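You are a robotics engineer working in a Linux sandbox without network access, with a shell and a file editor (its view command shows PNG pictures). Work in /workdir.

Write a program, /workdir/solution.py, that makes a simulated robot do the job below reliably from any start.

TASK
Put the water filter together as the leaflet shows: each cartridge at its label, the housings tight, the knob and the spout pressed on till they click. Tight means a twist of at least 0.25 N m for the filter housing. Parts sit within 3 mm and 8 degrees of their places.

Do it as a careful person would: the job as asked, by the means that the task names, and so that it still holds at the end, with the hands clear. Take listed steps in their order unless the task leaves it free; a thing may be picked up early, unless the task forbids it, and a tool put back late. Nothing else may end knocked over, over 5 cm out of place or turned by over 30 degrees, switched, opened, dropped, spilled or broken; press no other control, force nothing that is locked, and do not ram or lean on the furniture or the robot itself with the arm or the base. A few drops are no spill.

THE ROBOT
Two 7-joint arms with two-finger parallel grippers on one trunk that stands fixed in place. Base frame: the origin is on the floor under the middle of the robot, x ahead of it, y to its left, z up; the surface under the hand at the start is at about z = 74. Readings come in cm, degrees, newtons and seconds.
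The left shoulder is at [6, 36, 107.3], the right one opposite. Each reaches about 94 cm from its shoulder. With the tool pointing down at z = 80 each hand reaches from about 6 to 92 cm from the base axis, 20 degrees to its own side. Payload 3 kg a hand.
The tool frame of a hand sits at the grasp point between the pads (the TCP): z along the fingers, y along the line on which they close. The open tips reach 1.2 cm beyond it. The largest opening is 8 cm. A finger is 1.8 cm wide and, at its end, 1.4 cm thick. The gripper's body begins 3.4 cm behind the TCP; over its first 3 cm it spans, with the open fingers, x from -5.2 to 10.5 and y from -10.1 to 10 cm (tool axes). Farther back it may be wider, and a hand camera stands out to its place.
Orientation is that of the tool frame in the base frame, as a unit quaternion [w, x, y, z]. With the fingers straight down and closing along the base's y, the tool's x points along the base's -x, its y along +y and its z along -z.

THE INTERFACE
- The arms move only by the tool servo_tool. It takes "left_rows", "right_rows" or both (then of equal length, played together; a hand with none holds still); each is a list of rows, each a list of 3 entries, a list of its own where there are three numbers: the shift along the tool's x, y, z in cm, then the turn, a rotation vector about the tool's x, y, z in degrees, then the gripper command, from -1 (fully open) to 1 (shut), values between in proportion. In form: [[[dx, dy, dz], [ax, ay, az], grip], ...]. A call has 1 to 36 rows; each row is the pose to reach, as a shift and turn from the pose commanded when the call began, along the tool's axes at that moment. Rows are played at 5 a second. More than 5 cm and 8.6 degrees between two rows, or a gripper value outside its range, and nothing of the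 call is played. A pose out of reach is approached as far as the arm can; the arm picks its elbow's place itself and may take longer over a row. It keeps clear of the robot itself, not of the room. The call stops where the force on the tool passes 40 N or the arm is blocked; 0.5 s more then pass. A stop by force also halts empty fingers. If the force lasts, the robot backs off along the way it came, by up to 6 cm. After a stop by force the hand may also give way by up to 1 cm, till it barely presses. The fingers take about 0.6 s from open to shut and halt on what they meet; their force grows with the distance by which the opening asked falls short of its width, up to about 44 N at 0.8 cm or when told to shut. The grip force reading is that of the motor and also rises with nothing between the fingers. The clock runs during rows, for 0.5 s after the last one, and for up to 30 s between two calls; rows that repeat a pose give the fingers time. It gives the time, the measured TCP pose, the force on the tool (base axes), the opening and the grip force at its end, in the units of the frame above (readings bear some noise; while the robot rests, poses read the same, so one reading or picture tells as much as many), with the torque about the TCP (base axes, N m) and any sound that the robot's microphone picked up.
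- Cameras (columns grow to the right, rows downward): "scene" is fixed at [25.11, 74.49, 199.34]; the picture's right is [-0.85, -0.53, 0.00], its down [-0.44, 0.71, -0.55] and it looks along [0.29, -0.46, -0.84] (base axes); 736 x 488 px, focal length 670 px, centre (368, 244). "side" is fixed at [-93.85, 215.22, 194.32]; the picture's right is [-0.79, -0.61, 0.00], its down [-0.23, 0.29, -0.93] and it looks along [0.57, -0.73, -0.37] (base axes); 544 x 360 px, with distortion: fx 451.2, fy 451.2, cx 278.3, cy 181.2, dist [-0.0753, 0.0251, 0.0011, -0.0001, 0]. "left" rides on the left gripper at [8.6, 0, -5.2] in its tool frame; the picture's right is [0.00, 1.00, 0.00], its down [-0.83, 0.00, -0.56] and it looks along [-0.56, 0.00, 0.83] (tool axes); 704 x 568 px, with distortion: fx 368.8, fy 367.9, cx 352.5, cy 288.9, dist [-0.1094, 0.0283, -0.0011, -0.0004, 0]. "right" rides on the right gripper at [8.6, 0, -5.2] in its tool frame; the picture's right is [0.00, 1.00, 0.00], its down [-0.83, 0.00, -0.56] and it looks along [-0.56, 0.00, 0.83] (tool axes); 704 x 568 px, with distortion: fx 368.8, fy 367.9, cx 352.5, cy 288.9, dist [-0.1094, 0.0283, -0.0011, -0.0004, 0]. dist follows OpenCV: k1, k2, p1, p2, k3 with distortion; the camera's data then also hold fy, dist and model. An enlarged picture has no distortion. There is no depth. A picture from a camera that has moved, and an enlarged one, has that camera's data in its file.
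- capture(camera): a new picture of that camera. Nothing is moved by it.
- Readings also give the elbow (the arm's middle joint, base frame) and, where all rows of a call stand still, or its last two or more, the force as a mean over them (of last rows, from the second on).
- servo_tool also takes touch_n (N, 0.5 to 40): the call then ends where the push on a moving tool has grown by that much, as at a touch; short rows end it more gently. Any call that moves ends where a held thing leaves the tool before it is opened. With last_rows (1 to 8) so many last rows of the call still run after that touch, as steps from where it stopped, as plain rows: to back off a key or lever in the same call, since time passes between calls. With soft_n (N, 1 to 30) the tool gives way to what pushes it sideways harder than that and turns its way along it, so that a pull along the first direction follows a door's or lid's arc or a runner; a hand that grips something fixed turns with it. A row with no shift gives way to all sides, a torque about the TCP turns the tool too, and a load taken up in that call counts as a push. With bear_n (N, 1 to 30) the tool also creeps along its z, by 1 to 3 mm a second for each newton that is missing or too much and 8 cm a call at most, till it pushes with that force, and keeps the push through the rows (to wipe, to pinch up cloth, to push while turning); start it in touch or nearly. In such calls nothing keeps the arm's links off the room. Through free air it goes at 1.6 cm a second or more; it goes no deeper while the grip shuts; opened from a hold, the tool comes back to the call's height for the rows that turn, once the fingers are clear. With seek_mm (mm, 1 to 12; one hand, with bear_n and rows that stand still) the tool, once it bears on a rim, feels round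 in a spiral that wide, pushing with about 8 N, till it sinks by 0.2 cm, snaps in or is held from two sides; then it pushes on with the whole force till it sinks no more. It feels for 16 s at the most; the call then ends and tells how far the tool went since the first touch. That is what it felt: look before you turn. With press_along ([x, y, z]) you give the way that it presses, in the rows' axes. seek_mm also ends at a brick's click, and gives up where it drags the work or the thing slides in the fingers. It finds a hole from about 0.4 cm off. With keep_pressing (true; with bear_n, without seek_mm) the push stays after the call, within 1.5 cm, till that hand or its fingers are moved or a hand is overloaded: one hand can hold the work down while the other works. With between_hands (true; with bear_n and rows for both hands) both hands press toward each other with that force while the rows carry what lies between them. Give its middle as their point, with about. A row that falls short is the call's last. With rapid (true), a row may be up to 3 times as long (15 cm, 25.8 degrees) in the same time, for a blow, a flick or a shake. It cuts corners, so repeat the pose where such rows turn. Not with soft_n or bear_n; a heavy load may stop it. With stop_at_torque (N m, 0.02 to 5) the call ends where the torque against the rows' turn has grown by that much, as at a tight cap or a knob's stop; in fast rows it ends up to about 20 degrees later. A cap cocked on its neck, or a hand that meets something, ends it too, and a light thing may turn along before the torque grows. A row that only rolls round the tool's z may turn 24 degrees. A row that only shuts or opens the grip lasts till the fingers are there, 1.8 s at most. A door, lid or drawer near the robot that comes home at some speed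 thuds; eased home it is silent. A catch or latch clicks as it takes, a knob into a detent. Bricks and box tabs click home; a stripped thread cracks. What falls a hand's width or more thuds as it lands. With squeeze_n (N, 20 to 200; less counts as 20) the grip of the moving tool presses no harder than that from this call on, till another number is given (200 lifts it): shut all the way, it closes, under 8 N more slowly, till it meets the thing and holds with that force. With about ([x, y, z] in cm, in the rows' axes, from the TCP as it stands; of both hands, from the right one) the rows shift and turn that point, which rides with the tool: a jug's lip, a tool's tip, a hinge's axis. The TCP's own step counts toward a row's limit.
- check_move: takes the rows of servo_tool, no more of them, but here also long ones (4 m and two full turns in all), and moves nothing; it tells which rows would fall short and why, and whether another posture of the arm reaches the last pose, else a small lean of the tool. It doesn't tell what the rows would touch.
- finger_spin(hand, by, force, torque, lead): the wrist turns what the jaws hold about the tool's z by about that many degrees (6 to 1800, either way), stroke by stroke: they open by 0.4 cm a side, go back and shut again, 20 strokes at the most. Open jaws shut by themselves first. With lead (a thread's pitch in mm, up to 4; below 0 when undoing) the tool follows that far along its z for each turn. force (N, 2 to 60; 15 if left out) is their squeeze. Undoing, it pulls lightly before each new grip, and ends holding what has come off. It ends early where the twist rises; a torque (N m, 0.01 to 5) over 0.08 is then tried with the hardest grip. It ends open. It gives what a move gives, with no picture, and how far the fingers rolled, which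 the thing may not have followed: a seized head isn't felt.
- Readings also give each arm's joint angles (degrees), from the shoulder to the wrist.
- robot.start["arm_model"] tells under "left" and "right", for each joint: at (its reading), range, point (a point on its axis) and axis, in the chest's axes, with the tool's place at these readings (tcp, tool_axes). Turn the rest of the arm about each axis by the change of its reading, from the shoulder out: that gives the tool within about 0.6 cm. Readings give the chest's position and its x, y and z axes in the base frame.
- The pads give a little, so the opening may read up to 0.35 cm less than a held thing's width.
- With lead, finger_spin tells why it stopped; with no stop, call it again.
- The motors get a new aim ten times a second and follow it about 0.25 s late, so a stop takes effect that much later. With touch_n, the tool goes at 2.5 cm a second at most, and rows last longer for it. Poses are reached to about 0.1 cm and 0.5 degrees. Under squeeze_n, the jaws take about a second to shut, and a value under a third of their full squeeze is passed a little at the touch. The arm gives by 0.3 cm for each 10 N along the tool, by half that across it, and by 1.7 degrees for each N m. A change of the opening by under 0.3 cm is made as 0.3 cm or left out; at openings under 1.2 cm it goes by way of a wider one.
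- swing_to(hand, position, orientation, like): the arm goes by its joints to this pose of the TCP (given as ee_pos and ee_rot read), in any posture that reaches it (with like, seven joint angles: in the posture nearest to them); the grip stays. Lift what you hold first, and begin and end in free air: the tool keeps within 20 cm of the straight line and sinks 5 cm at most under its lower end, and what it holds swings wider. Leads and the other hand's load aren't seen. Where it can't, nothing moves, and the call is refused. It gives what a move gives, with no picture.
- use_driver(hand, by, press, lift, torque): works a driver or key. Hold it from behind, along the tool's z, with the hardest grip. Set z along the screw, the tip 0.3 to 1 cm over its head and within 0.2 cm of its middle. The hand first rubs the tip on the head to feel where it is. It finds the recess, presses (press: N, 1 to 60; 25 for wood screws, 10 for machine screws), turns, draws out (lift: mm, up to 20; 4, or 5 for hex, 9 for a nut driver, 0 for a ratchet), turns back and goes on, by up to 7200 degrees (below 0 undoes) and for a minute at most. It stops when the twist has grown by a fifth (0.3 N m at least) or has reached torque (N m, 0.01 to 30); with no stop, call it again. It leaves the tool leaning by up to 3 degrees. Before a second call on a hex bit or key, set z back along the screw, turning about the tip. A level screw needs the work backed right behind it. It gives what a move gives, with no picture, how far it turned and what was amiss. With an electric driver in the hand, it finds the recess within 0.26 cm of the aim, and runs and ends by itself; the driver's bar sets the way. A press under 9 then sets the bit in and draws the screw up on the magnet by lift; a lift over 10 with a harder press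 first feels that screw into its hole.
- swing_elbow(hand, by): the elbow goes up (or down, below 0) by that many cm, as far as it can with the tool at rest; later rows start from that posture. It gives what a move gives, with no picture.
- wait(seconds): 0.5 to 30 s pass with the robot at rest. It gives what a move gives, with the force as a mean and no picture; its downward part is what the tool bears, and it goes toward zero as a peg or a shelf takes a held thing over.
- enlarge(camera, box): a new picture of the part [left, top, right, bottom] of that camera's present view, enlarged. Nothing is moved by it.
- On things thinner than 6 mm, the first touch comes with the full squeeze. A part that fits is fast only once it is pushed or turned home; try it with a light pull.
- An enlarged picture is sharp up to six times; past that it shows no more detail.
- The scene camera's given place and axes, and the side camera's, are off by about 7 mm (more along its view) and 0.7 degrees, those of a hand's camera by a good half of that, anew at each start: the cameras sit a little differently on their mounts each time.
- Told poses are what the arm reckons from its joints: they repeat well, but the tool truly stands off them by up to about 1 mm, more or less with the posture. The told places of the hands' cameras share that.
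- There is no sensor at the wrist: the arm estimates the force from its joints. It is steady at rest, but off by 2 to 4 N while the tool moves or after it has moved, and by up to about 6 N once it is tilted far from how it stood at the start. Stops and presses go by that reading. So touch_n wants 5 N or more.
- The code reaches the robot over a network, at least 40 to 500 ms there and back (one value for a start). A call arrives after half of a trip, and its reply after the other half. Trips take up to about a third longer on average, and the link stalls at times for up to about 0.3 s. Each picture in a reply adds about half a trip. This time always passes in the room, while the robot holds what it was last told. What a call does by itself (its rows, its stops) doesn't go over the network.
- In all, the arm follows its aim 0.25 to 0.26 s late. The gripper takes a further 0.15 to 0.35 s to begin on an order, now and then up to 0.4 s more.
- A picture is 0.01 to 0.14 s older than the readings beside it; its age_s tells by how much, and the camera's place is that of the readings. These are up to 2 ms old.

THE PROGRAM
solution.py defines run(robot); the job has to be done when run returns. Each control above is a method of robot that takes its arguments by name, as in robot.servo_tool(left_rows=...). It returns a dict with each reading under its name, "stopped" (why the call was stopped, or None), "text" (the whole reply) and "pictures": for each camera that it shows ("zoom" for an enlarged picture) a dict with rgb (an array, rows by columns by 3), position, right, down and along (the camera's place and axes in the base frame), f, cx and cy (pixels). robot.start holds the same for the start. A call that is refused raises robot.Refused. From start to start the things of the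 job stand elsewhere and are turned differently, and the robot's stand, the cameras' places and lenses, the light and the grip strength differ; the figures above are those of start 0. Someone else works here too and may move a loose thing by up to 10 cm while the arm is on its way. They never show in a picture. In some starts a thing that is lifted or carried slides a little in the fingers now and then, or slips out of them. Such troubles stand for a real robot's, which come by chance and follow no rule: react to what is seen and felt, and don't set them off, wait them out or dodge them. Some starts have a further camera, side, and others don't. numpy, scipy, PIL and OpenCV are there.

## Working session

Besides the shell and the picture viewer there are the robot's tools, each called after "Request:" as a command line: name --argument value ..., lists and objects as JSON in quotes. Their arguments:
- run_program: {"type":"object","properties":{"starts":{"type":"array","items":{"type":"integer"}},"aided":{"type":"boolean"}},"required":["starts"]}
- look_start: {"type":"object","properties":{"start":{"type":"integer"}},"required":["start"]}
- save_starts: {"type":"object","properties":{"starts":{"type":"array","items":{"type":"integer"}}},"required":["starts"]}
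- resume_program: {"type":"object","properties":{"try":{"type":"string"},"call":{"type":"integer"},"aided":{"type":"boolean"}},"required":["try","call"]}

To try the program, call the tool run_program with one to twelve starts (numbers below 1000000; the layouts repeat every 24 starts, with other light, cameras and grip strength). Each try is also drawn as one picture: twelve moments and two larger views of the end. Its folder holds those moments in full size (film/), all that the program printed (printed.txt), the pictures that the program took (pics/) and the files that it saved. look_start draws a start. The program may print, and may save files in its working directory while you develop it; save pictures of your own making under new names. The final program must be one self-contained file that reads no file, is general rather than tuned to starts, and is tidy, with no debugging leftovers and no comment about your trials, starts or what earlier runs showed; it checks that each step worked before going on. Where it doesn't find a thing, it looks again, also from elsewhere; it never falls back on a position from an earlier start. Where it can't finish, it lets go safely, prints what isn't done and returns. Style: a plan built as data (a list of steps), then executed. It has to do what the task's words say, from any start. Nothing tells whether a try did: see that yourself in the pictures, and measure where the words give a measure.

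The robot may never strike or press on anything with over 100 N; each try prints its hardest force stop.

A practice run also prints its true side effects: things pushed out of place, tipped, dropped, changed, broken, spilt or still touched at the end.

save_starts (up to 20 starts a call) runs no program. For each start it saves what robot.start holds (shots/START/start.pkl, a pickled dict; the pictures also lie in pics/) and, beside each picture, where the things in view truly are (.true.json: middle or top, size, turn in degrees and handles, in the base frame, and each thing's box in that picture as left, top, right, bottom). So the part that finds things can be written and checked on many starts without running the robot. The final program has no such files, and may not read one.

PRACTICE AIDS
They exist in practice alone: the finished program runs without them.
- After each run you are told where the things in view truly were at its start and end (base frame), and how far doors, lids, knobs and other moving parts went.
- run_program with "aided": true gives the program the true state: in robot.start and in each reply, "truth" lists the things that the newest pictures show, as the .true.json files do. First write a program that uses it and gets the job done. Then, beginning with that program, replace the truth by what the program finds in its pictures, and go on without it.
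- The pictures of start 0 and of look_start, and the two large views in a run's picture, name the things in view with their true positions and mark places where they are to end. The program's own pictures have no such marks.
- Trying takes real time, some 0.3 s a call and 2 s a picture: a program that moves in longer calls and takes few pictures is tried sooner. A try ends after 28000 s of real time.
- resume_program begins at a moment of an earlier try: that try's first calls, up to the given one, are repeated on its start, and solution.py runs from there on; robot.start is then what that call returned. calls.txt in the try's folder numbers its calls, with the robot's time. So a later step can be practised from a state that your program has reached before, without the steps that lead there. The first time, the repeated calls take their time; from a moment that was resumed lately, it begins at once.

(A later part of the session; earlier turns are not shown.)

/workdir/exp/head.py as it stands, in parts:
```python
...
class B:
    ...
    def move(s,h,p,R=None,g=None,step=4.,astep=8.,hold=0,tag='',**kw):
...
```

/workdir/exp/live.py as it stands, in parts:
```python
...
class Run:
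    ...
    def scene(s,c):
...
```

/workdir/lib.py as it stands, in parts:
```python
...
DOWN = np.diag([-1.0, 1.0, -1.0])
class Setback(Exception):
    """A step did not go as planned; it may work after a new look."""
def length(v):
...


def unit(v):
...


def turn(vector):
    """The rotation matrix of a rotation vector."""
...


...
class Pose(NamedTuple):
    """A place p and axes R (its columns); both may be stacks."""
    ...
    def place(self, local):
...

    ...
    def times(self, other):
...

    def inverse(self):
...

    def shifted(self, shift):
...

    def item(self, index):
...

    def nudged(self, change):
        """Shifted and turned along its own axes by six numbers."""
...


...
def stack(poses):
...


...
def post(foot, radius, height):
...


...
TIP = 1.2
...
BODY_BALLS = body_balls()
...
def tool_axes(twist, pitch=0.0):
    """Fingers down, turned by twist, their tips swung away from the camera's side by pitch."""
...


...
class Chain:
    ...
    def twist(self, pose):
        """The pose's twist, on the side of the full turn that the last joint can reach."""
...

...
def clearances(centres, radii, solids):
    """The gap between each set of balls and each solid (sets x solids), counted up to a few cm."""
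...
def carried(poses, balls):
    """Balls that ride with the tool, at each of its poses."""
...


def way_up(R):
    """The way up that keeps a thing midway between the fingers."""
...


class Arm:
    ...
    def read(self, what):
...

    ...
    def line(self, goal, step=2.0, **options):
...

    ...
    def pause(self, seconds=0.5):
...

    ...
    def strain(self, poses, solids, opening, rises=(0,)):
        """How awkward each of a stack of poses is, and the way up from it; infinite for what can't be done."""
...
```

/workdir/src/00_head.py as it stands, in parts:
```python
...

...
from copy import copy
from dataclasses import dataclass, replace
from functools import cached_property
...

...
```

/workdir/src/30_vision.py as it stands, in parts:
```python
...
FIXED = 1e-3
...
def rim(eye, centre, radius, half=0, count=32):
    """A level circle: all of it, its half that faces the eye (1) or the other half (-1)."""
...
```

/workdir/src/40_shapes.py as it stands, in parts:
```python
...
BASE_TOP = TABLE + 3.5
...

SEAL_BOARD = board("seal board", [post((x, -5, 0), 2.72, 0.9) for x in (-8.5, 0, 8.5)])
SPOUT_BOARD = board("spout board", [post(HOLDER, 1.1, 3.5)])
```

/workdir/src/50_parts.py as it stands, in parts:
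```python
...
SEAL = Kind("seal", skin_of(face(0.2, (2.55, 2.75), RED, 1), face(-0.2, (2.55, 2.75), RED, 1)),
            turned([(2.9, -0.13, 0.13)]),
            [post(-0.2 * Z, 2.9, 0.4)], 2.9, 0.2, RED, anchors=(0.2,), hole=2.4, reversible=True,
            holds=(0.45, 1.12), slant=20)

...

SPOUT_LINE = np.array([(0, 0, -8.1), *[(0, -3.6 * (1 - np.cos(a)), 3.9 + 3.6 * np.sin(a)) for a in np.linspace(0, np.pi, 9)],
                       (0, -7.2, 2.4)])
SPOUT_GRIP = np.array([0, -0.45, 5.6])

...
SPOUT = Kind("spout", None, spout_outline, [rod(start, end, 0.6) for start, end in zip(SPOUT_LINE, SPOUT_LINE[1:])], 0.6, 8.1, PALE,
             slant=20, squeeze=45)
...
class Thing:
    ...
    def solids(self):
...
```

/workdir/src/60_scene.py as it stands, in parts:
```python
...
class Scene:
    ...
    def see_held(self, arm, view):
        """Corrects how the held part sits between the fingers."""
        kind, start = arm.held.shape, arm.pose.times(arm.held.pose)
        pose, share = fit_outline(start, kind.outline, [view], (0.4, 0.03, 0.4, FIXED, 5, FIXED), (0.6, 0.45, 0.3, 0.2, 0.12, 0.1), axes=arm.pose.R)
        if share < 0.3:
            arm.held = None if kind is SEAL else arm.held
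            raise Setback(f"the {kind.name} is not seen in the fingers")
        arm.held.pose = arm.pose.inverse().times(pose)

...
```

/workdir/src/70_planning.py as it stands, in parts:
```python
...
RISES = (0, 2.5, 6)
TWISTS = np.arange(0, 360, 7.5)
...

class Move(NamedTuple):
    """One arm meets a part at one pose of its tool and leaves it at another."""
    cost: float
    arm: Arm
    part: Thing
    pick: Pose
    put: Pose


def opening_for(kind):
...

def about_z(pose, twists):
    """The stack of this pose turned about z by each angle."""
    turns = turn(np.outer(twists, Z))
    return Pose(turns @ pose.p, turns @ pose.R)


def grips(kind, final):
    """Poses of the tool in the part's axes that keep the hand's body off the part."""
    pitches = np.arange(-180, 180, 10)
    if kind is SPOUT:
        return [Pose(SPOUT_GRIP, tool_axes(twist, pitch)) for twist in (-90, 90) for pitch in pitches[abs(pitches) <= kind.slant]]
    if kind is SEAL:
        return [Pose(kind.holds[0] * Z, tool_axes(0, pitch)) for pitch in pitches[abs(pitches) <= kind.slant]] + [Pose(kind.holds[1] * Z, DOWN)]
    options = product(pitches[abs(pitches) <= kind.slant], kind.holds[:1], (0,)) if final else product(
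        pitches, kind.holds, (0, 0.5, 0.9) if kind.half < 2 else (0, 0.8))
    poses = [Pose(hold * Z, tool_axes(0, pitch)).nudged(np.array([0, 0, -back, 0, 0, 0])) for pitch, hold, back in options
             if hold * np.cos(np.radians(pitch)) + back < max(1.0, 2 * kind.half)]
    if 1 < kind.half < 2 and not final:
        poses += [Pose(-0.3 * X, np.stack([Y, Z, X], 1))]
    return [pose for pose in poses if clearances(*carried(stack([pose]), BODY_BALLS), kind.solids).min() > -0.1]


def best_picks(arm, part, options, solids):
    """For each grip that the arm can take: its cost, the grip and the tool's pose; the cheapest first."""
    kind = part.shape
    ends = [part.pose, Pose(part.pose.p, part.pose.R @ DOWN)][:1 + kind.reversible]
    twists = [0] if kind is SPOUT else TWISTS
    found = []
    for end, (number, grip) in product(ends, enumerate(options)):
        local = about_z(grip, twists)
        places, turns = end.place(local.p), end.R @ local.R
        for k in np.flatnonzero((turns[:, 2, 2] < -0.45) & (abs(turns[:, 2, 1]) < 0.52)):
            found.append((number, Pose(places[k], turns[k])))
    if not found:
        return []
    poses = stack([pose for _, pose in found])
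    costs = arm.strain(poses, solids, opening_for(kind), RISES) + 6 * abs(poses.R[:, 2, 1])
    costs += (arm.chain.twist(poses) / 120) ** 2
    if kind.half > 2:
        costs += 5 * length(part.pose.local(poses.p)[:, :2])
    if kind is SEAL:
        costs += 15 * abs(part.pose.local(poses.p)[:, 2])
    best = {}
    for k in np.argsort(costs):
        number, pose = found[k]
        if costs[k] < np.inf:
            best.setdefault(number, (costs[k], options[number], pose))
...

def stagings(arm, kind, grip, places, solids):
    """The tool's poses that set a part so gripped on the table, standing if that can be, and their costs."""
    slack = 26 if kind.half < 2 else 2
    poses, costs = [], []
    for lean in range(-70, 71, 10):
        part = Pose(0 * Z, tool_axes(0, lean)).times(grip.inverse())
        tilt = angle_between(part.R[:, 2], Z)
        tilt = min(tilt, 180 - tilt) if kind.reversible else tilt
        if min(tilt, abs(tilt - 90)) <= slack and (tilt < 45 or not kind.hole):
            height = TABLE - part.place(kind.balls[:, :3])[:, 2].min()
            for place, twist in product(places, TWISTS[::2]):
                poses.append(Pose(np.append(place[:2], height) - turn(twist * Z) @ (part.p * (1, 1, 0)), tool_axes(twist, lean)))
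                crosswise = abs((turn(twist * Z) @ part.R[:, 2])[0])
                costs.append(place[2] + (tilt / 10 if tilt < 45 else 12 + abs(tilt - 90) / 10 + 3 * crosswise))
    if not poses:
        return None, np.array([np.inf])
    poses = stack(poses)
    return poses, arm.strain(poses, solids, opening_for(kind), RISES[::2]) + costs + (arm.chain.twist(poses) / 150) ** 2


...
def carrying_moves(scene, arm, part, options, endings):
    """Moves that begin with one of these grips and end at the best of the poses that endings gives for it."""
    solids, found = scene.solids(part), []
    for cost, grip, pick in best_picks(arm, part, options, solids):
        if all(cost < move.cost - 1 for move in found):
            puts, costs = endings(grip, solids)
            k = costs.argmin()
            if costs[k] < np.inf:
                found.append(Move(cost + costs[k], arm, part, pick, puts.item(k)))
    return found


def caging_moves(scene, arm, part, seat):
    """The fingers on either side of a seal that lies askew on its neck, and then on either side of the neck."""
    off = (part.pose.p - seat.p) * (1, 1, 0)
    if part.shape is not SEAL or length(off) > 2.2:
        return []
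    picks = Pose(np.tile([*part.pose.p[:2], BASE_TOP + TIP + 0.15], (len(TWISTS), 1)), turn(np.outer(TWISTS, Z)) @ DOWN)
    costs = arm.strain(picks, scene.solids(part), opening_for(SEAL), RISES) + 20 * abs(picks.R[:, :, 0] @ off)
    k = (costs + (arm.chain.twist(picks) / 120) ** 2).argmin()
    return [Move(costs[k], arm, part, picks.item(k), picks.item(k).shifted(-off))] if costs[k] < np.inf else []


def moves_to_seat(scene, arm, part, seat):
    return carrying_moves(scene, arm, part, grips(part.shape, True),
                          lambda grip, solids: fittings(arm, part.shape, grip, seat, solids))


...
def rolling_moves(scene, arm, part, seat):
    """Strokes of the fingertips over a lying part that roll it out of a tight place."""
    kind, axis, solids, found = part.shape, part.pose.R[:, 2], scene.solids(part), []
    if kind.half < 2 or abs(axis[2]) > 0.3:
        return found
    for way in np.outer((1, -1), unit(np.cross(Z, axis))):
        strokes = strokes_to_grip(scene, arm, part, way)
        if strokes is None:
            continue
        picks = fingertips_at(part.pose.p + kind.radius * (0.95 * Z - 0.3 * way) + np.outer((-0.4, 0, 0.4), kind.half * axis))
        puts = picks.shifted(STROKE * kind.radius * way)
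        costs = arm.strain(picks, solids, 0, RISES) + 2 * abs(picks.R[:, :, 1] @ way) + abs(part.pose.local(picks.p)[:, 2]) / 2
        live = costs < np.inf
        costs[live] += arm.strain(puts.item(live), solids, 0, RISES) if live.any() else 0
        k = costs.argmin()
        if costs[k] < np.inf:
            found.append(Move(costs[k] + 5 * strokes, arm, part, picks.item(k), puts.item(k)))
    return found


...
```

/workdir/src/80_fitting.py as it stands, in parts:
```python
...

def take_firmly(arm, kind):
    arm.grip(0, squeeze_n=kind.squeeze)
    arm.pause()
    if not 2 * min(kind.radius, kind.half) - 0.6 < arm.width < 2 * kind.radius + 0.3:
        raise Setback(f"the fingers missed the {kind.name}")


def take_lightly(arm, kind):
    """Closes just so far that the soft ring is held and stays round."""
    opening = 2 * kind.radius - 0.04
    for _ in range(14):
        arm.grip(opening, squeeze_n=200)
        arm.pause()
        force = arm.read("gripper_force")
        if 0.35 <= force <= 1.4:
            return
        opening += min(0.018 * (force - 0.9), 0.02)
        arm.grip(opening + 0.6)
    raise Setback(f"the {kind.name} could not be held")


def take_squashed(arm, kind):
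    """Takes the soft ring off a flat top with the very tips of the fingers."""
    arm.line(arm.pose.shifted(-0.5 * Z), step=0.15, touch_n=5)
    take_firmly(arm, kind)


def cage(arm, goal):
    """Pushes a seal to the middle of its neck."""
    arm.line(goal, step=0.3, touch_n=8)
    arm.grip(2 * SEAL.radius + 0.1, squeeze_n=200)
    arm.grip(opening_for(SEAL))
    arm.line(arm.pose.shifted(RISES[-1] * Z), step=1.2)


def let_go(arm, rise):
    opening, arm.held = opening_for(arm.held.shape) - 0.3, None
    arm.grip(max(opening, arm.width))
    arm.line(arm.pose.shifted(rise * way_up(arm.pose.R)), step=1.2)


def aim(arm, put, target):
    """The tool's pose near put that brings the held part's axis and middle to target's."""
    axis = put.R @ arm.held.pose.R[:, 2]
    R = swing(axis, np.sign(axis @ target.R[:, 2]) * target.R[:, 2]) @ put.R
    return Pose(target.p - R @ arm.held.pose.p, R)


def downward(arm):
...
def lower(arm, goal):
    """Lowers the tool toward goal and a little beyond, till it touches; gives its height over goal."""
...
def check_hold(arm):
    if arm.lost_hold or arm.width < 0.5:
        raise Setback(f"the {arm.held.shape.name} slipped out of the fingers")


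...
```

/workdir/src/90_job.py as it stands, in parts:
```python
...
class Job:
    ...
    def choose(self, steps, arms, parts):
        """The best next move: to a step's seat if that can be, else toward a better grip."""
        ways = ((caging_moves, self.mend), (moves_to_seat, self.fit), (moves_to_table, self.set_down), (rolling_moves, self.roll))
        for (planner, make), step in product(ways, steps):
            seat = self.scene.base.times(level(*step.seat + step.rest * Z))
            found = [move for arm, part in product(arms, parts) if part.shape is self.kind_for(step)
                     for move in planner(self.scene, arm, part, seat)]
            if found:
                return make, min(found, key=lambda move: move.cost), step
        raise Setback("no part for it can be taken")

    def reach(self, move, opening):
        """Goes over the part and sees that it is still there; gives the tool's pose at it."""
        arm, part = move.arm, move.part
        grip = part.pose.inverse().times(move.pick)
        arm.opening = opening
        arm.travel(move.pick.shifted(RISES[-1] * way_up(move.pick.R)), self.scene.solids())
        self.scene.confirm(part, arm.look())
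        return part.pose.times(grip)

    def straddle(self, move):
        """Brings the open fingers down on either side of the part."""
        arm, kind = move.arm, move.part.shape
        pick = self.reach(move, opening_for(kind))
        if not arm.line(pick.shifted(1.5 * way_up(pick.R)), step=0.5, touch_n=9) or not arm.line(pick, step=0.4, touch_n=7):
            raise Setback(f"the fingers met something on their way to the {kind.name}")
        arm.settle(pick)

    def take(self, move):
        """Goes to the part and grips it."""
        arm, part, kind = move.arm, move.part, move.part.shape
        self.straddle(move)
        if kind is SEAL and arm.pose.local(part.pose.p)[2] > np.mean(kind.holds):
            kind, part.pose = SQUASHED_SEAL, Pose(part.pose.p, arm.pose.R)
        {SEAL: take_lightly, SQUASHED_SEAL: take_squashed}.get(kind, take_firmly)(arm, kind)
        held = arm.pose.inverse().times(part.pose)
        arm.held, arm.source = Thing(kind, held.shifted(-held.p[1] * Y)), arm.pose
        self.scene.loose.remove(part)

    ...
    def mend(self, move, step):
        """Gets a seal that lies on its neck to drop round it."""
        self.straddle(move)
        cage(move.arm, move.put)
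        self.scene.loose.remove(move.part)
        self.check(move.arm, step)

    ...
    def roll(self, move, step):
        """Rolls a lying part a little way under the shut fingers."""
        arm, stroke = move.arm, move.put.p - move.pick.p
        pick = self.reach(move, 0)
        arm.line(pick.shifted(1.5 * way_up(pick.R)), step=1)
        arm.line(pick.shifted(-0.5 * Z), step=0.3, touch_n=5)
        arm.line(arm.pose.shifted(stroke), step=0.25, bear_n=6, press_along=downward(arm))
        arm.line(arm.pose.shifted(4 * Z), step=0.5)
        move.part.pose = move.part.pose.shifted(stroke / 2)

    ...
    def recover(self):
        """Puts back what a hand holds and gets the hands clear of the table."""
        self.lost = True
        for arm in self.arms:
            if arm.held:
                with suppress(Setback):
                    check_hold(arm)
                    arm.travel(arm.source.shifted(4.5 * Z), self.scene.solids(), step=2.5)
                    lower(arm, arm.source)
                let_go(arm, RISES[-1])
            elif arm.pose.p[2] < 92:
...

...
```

```bash
cd /workdir
python3 - <<'E'
def sub(f,a,b):
    s=open(f).read(); assert s.count(a)==1,(f,a,s.count(a)); open(f,'w').write(s.replace(a,b))
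def between(f,a,b,new):
    s=open(f).read(); i=s.index(a); j=s.index(b,i); open(f,'w').write(s[:i]+new+s[j:])
sub('src/00_head.py','import dataclass, replace','import dataclass')
between('src/50_parts.py','            holds=(0.45, 1.12), slant=20)','SPOUT_LINE =','''            holds=(0.3, 0.7, 1.12), slant=20)
SEAL_WALL = 2.58

''')
sub('src/50_parts.py','SPOUT_GRIP = np.array([0, -0.45, 5.6])','SPOUT_GRIP = np.array([0, -0.45, 5.6])')
sub('src/40_shapes.py','[post((x, -5, 0), 2.72, 0.9) for x in (-8.5, 0, 8.5)]','[post((x, -5, 0), *size) for x in (-8.5, 0, 8.5) for size in ((2.72, 0.9), (2.2, 1.25))]')
P='src/70_planning.py'
between(P,'class Move(NamedTuple):','def about_z','''class Grip(NamedTuple):
    """The tool's pose in a part's axes, how far the fingers open for it, and how ill it serves."""
    pose: Pose
    opening: float
    cost: float = 0.0


class Move(NamedTuple):
    """One arm meets a part at one pose of its tool, opened so far, and leaves it at another."""
    cost: float
    arm: Arm
    part: Thing
    opening: float
    pick: Pose
    put: Pose


''')
between(P,'def grips(kind, final):','def stagings','''def grips(kind, final):
    """The grips that keep the hand's body off a part; with final, only those from which it can be fitted."""
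    pitches = np.arange(-kind.slant, kind.slant + 1, 10)
    opening = 2 * kind.radius + 1.4
    if kind is SPOUT:
        return [Grip(Pose(SPOUT_GRIP, tool_axes(-90, pitch)), opening) for pitch in pitches]
    if kind is SEAL:
        return [Grip(Pose(kind.holds[0] * Z, tool_axes(0, pitch)), opening - 0.5) for pitch in pitches] + [
            Grip(Pose(np.array([0, side * SEAL_WALL, hold]), DOWN), 1.6, 8 + 3 * hold) for side in (-1, 1) for hold in kind.holds]
    options = product(pitches, kind.holds[:1], (0,)) if final else product(
        range(-180, 180, 10), kind.holds, (0, 0.5, 0.9) if kind.half < 2 else (0, 0.8))
    found = [Grip(Pose(hold * Z, tool_axes(0, pitch)).nudged(np.array([0, 0, -back, 0, 0, 0])), opening,
                  5 * back * abs(np.sin(np.radians(pitch))) * (kind.half > 2))
             for pitch, hold, back in options if hold * np.cos(np.radians(pitch)) + back < max(1.0, 2 * kind.half)]
    if 1 < kind.half < 2 and not final:
        found.append(Grip(Pose(-0.3 * X, np.stack([Y, Z, X], 1)), opening))
    return [grip for grip in found if clearances(*carried(stack([grip.pose]), BODY_BALLS), kind.solids).min() > -0.1]


def best_picks(arm, part, options, solids):
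    """For each grip that the arm can take: its cost, the grip and the tool's pose; the cheapest first."""
    kind = part.shape
    ends = [part.pose, Pose(part.pose.p, part.pose.R @ DOWN)][:1 + kind.reversible]
    found = {}
    for end, (number, grip) in product(ends, enumerate(options)):
        local = about_z(grip.pose, [0] if kind is SPOUT else TWISTS)
        places, turns = end.place(local.p), end.R @ local.R
        for k in np.flatnonzero((turns[:, 2, 2] < -0.45) & (abs(turns[:, 2, 1]) < 0.52)):
            found.setdefault(grip.opening, []).append((number, Pose(places[k], turns[k])))
    picks = []
    for opening, some in found.items():
        poses = stack([pose for _, pose in some])
        costs = arm.strain(poses, solids, opening, RISES) + 6 * abs(poses.R[:, 2, 1]) + (arm.chain.twist(poses) / 120) ** 2
        picks += [(cost + options[number].cost, number, pose) for cost, (number, pose) in zip(costs, some) if cost < np.inf]
    best = {}
    for cost, number, pose in sorted(picks, key=lambda pick: pick[0]):
        best.setdefault(number, (cost, options[number], pose))
    return list(best.values())


def fittings(arm, kind, grip, seat, solids):
    """The tool's poses that put a part so gripped at its seat, and their costs; the camera should face the labels."""
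    local = about_z(grip.pose, [0] if kind is SPOUT else TWISTS)
    poses = Pose(seat.place(local.p), seat.R @ local.R)
    clear = poses.shifted(3 * Z) if grip.opening < 2 else poses
    return poses, arm.strain(clear, solids, grip.opening - 0.5, RISES) + 1.5 * (1 + poses.R[:, :, 0] @ seat.R[:, 1])


''')
sub(P,'.times(grip.inverse())','.times(grip.pose.inverse())')
sub(P,'arm.strain(poses, solids, opening_for(kind), RISES[::2])','arm.strain(poses, solids, grip.opening, RISES[::2])')
sub(P,'Move(cost + costs[k], arm, part, pick, puts.item(k))','Move(cost + costs[k], arm, part, grip.opening, pick, puts.item(k))')
between(P,'def caging_moves','def moves_to_seat','''def mending_moves(scene, arm, part, seat):
    """The fingers at the low and the high side of a seal that lies askew on its neck, and then on either side of the neck."""
    off = (part.pose.p - seat.p) * (1, 1, 0)
    if part.shape is not SEAL or length(off) > 2.2:
        return []
    opening, low = 2 * SEAL.radius + 0.8, unit(off + 3 * part.pose.R[:, 2] * (1, 1, 0))
    picks = Pose(np.tile([*part.pose.p[:2], BASE_TOP + TIP + 0.15], (len(TWISTS), 1)), turn(np.outer(TWISTS, Z)) @ DOWN)
    costs = arm.strain(picks, scene.solids(part), opening, RISES) + 15 * abs(picks.R[:, :, 0] @ low)
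    k = (costs + (arm.chain.twist(picks) / 120) ** 2).argmin()
    return [Move(costs[k], arm, part, opening, picks.item(k), picks.item(k).shifted(-off))] if costs[k] < np.inf else []


''')
sub(P,'Move(costs[k] + 5 * strokes, arm, part, picks','Move(costs[k] + 5 * strokes, arm, part, 0, picks')
F='src/80_fitting.py'
between(F,'def take_firmly','def aim(','''def take_firmly(arm, kind):
    arm.grip(0, squeeze_n=kind.squeeze)
    arm.pause()
    if not max(2 * min(kind.radius, kind.half) - 0.6, 0.3) < arm.width < 2 * kind.radius + 0.3:
        raise Setback(f"the fingers missed the {kind.name}")


def take_by_wall(arm, kind):
    """Pinches the wall of the soft ring, with the fingertips as low as they go."""
    arm.line(arm.pose.shifted(0.3 * arm.pose.R[:, 2]), step=0.1, touch_n=5)
    take_firmly(arm, kind)


def take_lightly(arm, kind):
    """Closes just so far that the soft ring is held and stays round."""
    opening = 2 * kind.radius - 0.06
    for _ in range(20):
        arm.grip(opening, squeeze_n=200)
        forces = [arm.read("gripper_force")]
        while len(forces) < 4 and 0.3 < np.mean(forces) < 3:
            arm.pause()
            forces.append(arm.read("gripper_force"))
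        if 0.75 <= np.mean(forces) <= 2.3:
            return
        opening += np.clip(0.014 * (np.mean(forces) - 1.4), -0.02, 0.012)
        arm.grip(opening + 0.6)
    raise Setback(f"the {kind.name} could not be held")


def work_down(arm, goal, low):
    """Pushes a seal's low side in to its neck, then strokes the high side down off the neck's rim."""
    arm.line(goal, step=0.3, touch_n=8)
    arm.grip(2 * SEAL.radius - 0.05, squeeze_n=200)
    arm.grip(2 * SEAL.radius + 0.6)
    arm.line(goal.shifted(2.3 * Z), step=0.8)
    arm.grip(5.3)
    arm.line(goal.shifted(0.5 * low + 2.3 * Z))
    arm.line(goal.shifted(0.5 * low + 0.3 * Z), step=0.2, touch_n=5)
    arm.line(arm.pose.shifted(-0.55 * low), step=0.04, bear_n=7, press_along=downward(arm))
    arm.line(arm.pose.shifted(RISES[-1] * Z), step=1.2)


def let_go(arm, rise):
    arm.held = None
    arm.grip(max(arm.source.opening - 0.3, arm.width))
    arm.line(arm.pose.shifted(rise * way_up(arm.pose.R)), step=1.2)


''')
sub(F,'arm.width < 0.5','arm.width < 0.3')
J='src/90_job.py'
sub(J,'caging_moves','mending_moves')
sub(J,'def reach(self, move, opening):','def reach(self, move):')
sub(J,'arm.opening = opening','arm.opening = move.opening')
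sub(J,'self.reach(move, opening_for(kind))','self.reach(move)')
sub(J,'self.reach(move, 0)','self.reach(move)')
between(J,'''        if kind is SEAL and arm.pose.local''','''        self.scene.loose.remove(part)''','''        (take_firmly if kind is not SEAL else take_by_wall if move.opening < 2 else take_lightly)(arm, kind)
        held = arm.pose.inverse().times(part.pose)
        held.p[1] = move.pick.local(planned)[1]
        arm.held, arm.source = Thing(kind, held), move._replace(pick=arm.pose)
''')
sub(J,'''        self.straddle(move)
        (take_f''','''        planned = part.pose.p
        self.straddle(move)
        (take_f''')
sub(J,'''        cage(move.arm, move.put)
''','''        across = move.put.R[:, 1]
        work_down(move.arm, move.put, across * np.sign(across @ (move.pick.p - move.put.p + 3 * move.part.pose.R[:, 2])))
''')
sub(J,'arm.source.shifted(4.5 * Z)','arm.source.pick.shifted(4.5 * Z)')
sub(J,'lower(arm, arm.source)','lower(arm, arm.source.pick)')
sub('src/60_scene.py','(0.4, 0.03, 0.4, FIXED, 5, FIXED), (0.6, 0.45, 0.3, 0.2, 0.12, 0.1), axes','(0.4, 0.03, 0.4, 4 if kind is SEAL else FIXED, 5, FIXED),\n                                  (0.6, 0.45, 0.3, 0.2, 0.12, 0.1), axes')
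E
grep -n "opening_for" src/*.py; grep -n -B3 -A3 "no free way" runs/021_start28/log.txt | grep -v "^.*swing_elbow" | cut -c1-210 | head -30;  awk '/===== knob/{f=1} f' runs/021_start30/log.txt | grep -v "judged_spout" | cut -c1-200 | sed -n '1,9p'; grep -n -B7 -m1 "right hand has no free" runs/021_start30/log.txt | cut -c1-200
```

```text
57-  248 c164    track seal [62.47 37.97 76.3 ] tilt 8 TRUE d [ 0.03 -0.07  0.1 ] tilt 8 yaw -90.0 0.2s
58-  248 c164    move fit 3 left seal [62.47 37.97 76.3 ] cost 8.5 pick[tw -89 lean 2] put[tw 19 lean 9] [66.91 -6.16 79.05] 0.3s
59:  248 c165    travel failed: the left hand has no free way to [62. 38. 83.]
60:  248 c165  !!! seal round neck 3: the left hand has no free way to [62. 38. 83.]
63-  304 c208    fit track_base base [170, 173, 176] share 0.75 moved [ 0.03 -0.06  0.  ] [ 0.    0.   -0.03] at [66.51 -1.18 77.5 ] TRUE d [ 0.09 -0.02 -0.4 ] tilt 0 yaw -85.0 yaw -85.4
--
195-  794 c470    move set_down 2 left housing [ 69.09 -23.91  78.05] cost 6.3 pick[tw 20 lean 33] put[tw -15 lean 59] [45.    0.   84.22] 3.7s
196-  811 c478    track housing [ 70.14 -27.51  77.88] tilt 89 TRUE d [ 0.06 -0.09  0.12] tilt 89 yaw -72.0 2.2s
197-  811 c478    move roll 2 left housing [ 70.14 -27.51  77.88] cost 13.7 pick[tw -240 lean 50] put[tw -240 lean 50] [ 67.13 -24.09  82.53] 1.8s
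198:  811 c479    travel failed: the left hand has no free way to [ 67. -30.  88.]
199:  811 c479  !!! housing tight on neck 2: the left hand has no free way to [ 67. -30.  88.]
201-  868 c519    fit track_base base [482, 485, 488] share 0.73 moved [ 0.01 -0.05  0.  ] [0.  0.  0.1] at [66.46 -1.18 77.5 ] TRUE d [ 0.04 -0.02 -0.4 ] tilt 0 yaw -86.0 yaw -85.7
202-  868 c519    fit judged_spout spout [482, 485, 488] share 0.64 moved [ 0.04  0.01 -0.14] [ 0.02 -1.02 -0.72] at [ 65.93 -39.97  83.16] TRUE d [ 0.17 -0.09  0.1 ] tilt 1 yaw -88.0 yaw -89.5
 1371 c714  ===== knob clicked on its stem real 2011 cpu 147
 1371 c714    move fit m right knob [ 54.38 -24.37  75.1 ] cost 1.2 pick[tw 7 lean 19] put[tw -19 lean 20] [ 70.32 -12.85  79.8 ] 0.5s
 1386 c722       swing_elbow right [-27.  13.  38. 138. -22.  34. -62.] 
 1386 c723    track knob [ 54.42 -24.36  75.1 ] tilt 0 TRUE d [0.08 0.06 0.  ] tilt 0 yaw -83.0 0.2s
 1386 c723    move fit m right knob [ 54.42 -24.36  75.1 ] cost 1.2 pick[tw 7 lean 20] put[tw -19 lean 20] [ 70.32 -12.85  79.8 ] 0.3s
 1393 c726       swing_elbow right [  4.  26.  10. 122.  -3.  52.   7.] 
 1393 c727    fit confirm knob [727] share 0.02 moved [0.06 0.05 0.  ] [-0.  0.  0.] at [ 54.49 -24.31  75.1 ] TRUE d [-9.59  0.71  0.  ] tilt 0 yaw -103.0 
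 1393 c727  !!! knob clicked on its stem: the knob is not where it was
 1448 c770    fit track_base base [734, 737, 740] share 0.95 moved [-0.04 -0.02  0.  ] [ 0.    0.   -0.39] at [67.77 -0.13 77.5 ] TRUE d [ 0.03  0.13 -0.4 ] tilt 0 yaw -95.0 yaw -95.1
340- 1584 c849       servo r {'touch_n': 9} [ 65.7  -41.42  90.11] F [-1.1, -0.2, 1.2] w 2.56 gf 0.0 
341- 1586 c850       servo r {'touch_n': 7} [ 65.76 -41.43  88.63] F [-1.4, 0.9, 1.8] w 2.56 gf 0.0 
342- 1591 c854       servo r {'squeeze_n': 45} [ 65.68 -41.46  88.58] F [-1.6, 0.2, 1.6] w 1.14 gf 42.9 
343- 1592 c855       wait r {'seconds': 0.5} [ 65.68 -41.46  88.58] F [-1.6, 0.0, 1.6] w 1.12 gf 43.1 
344- 1599 c859    fit see_held spout [859] share 0.29 moved [-0.03 -0.    0.05] [-0.    1.25  0.  ] at [ 64.01 -12.19  89.26] TRUE d [-0.02 -0.08  0.17] tilt 1 yaw -94.0 yaw -94.2
345- 1599 c859  !!! spout clicked into the socket: the spout is not seen in the fingers
346- 1607 c862       servo r {'touch_n': 6} [ 65.68 -41.5   88.59] F [-1.5, -0.6, 1.7] w 1.12 gf 43.0 stopped in row 14 (right hand): the force on the tool changed by as much as was asked; the
347: 1610 c864    travel failed: the right hand has no free way to [ 36. -38. 108.]
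```

```bash
cd /workdir; wc -l src/*.py dev/*.py; cat build.sh
```

```text
   18 src/00_head.py
  130 src/10_geometry.py
  296 src/20_arm.py
  292 src/30_vision.py
   73 src/40_shapes.py
  205 src/50_parts.py
  137 src/60_scene.py
  200 src/70_planning.py
  137 src/80_fitting.py
  253 src/90_job.py
    7 dev/lax.py
   88 dev/log.py
   20 dev/t_block.py
   83 dev/t_exp1.py
   27 dev/t_exp2.py
    7 dev/t_lax.py
   17 dev/t_x.py
 1990 total
#!/bin/bash
# usage: build.sh [dev tail files]
cd /workdir; cat src/*.py > lib.py; cat lib.py "$@" > solution.py
```

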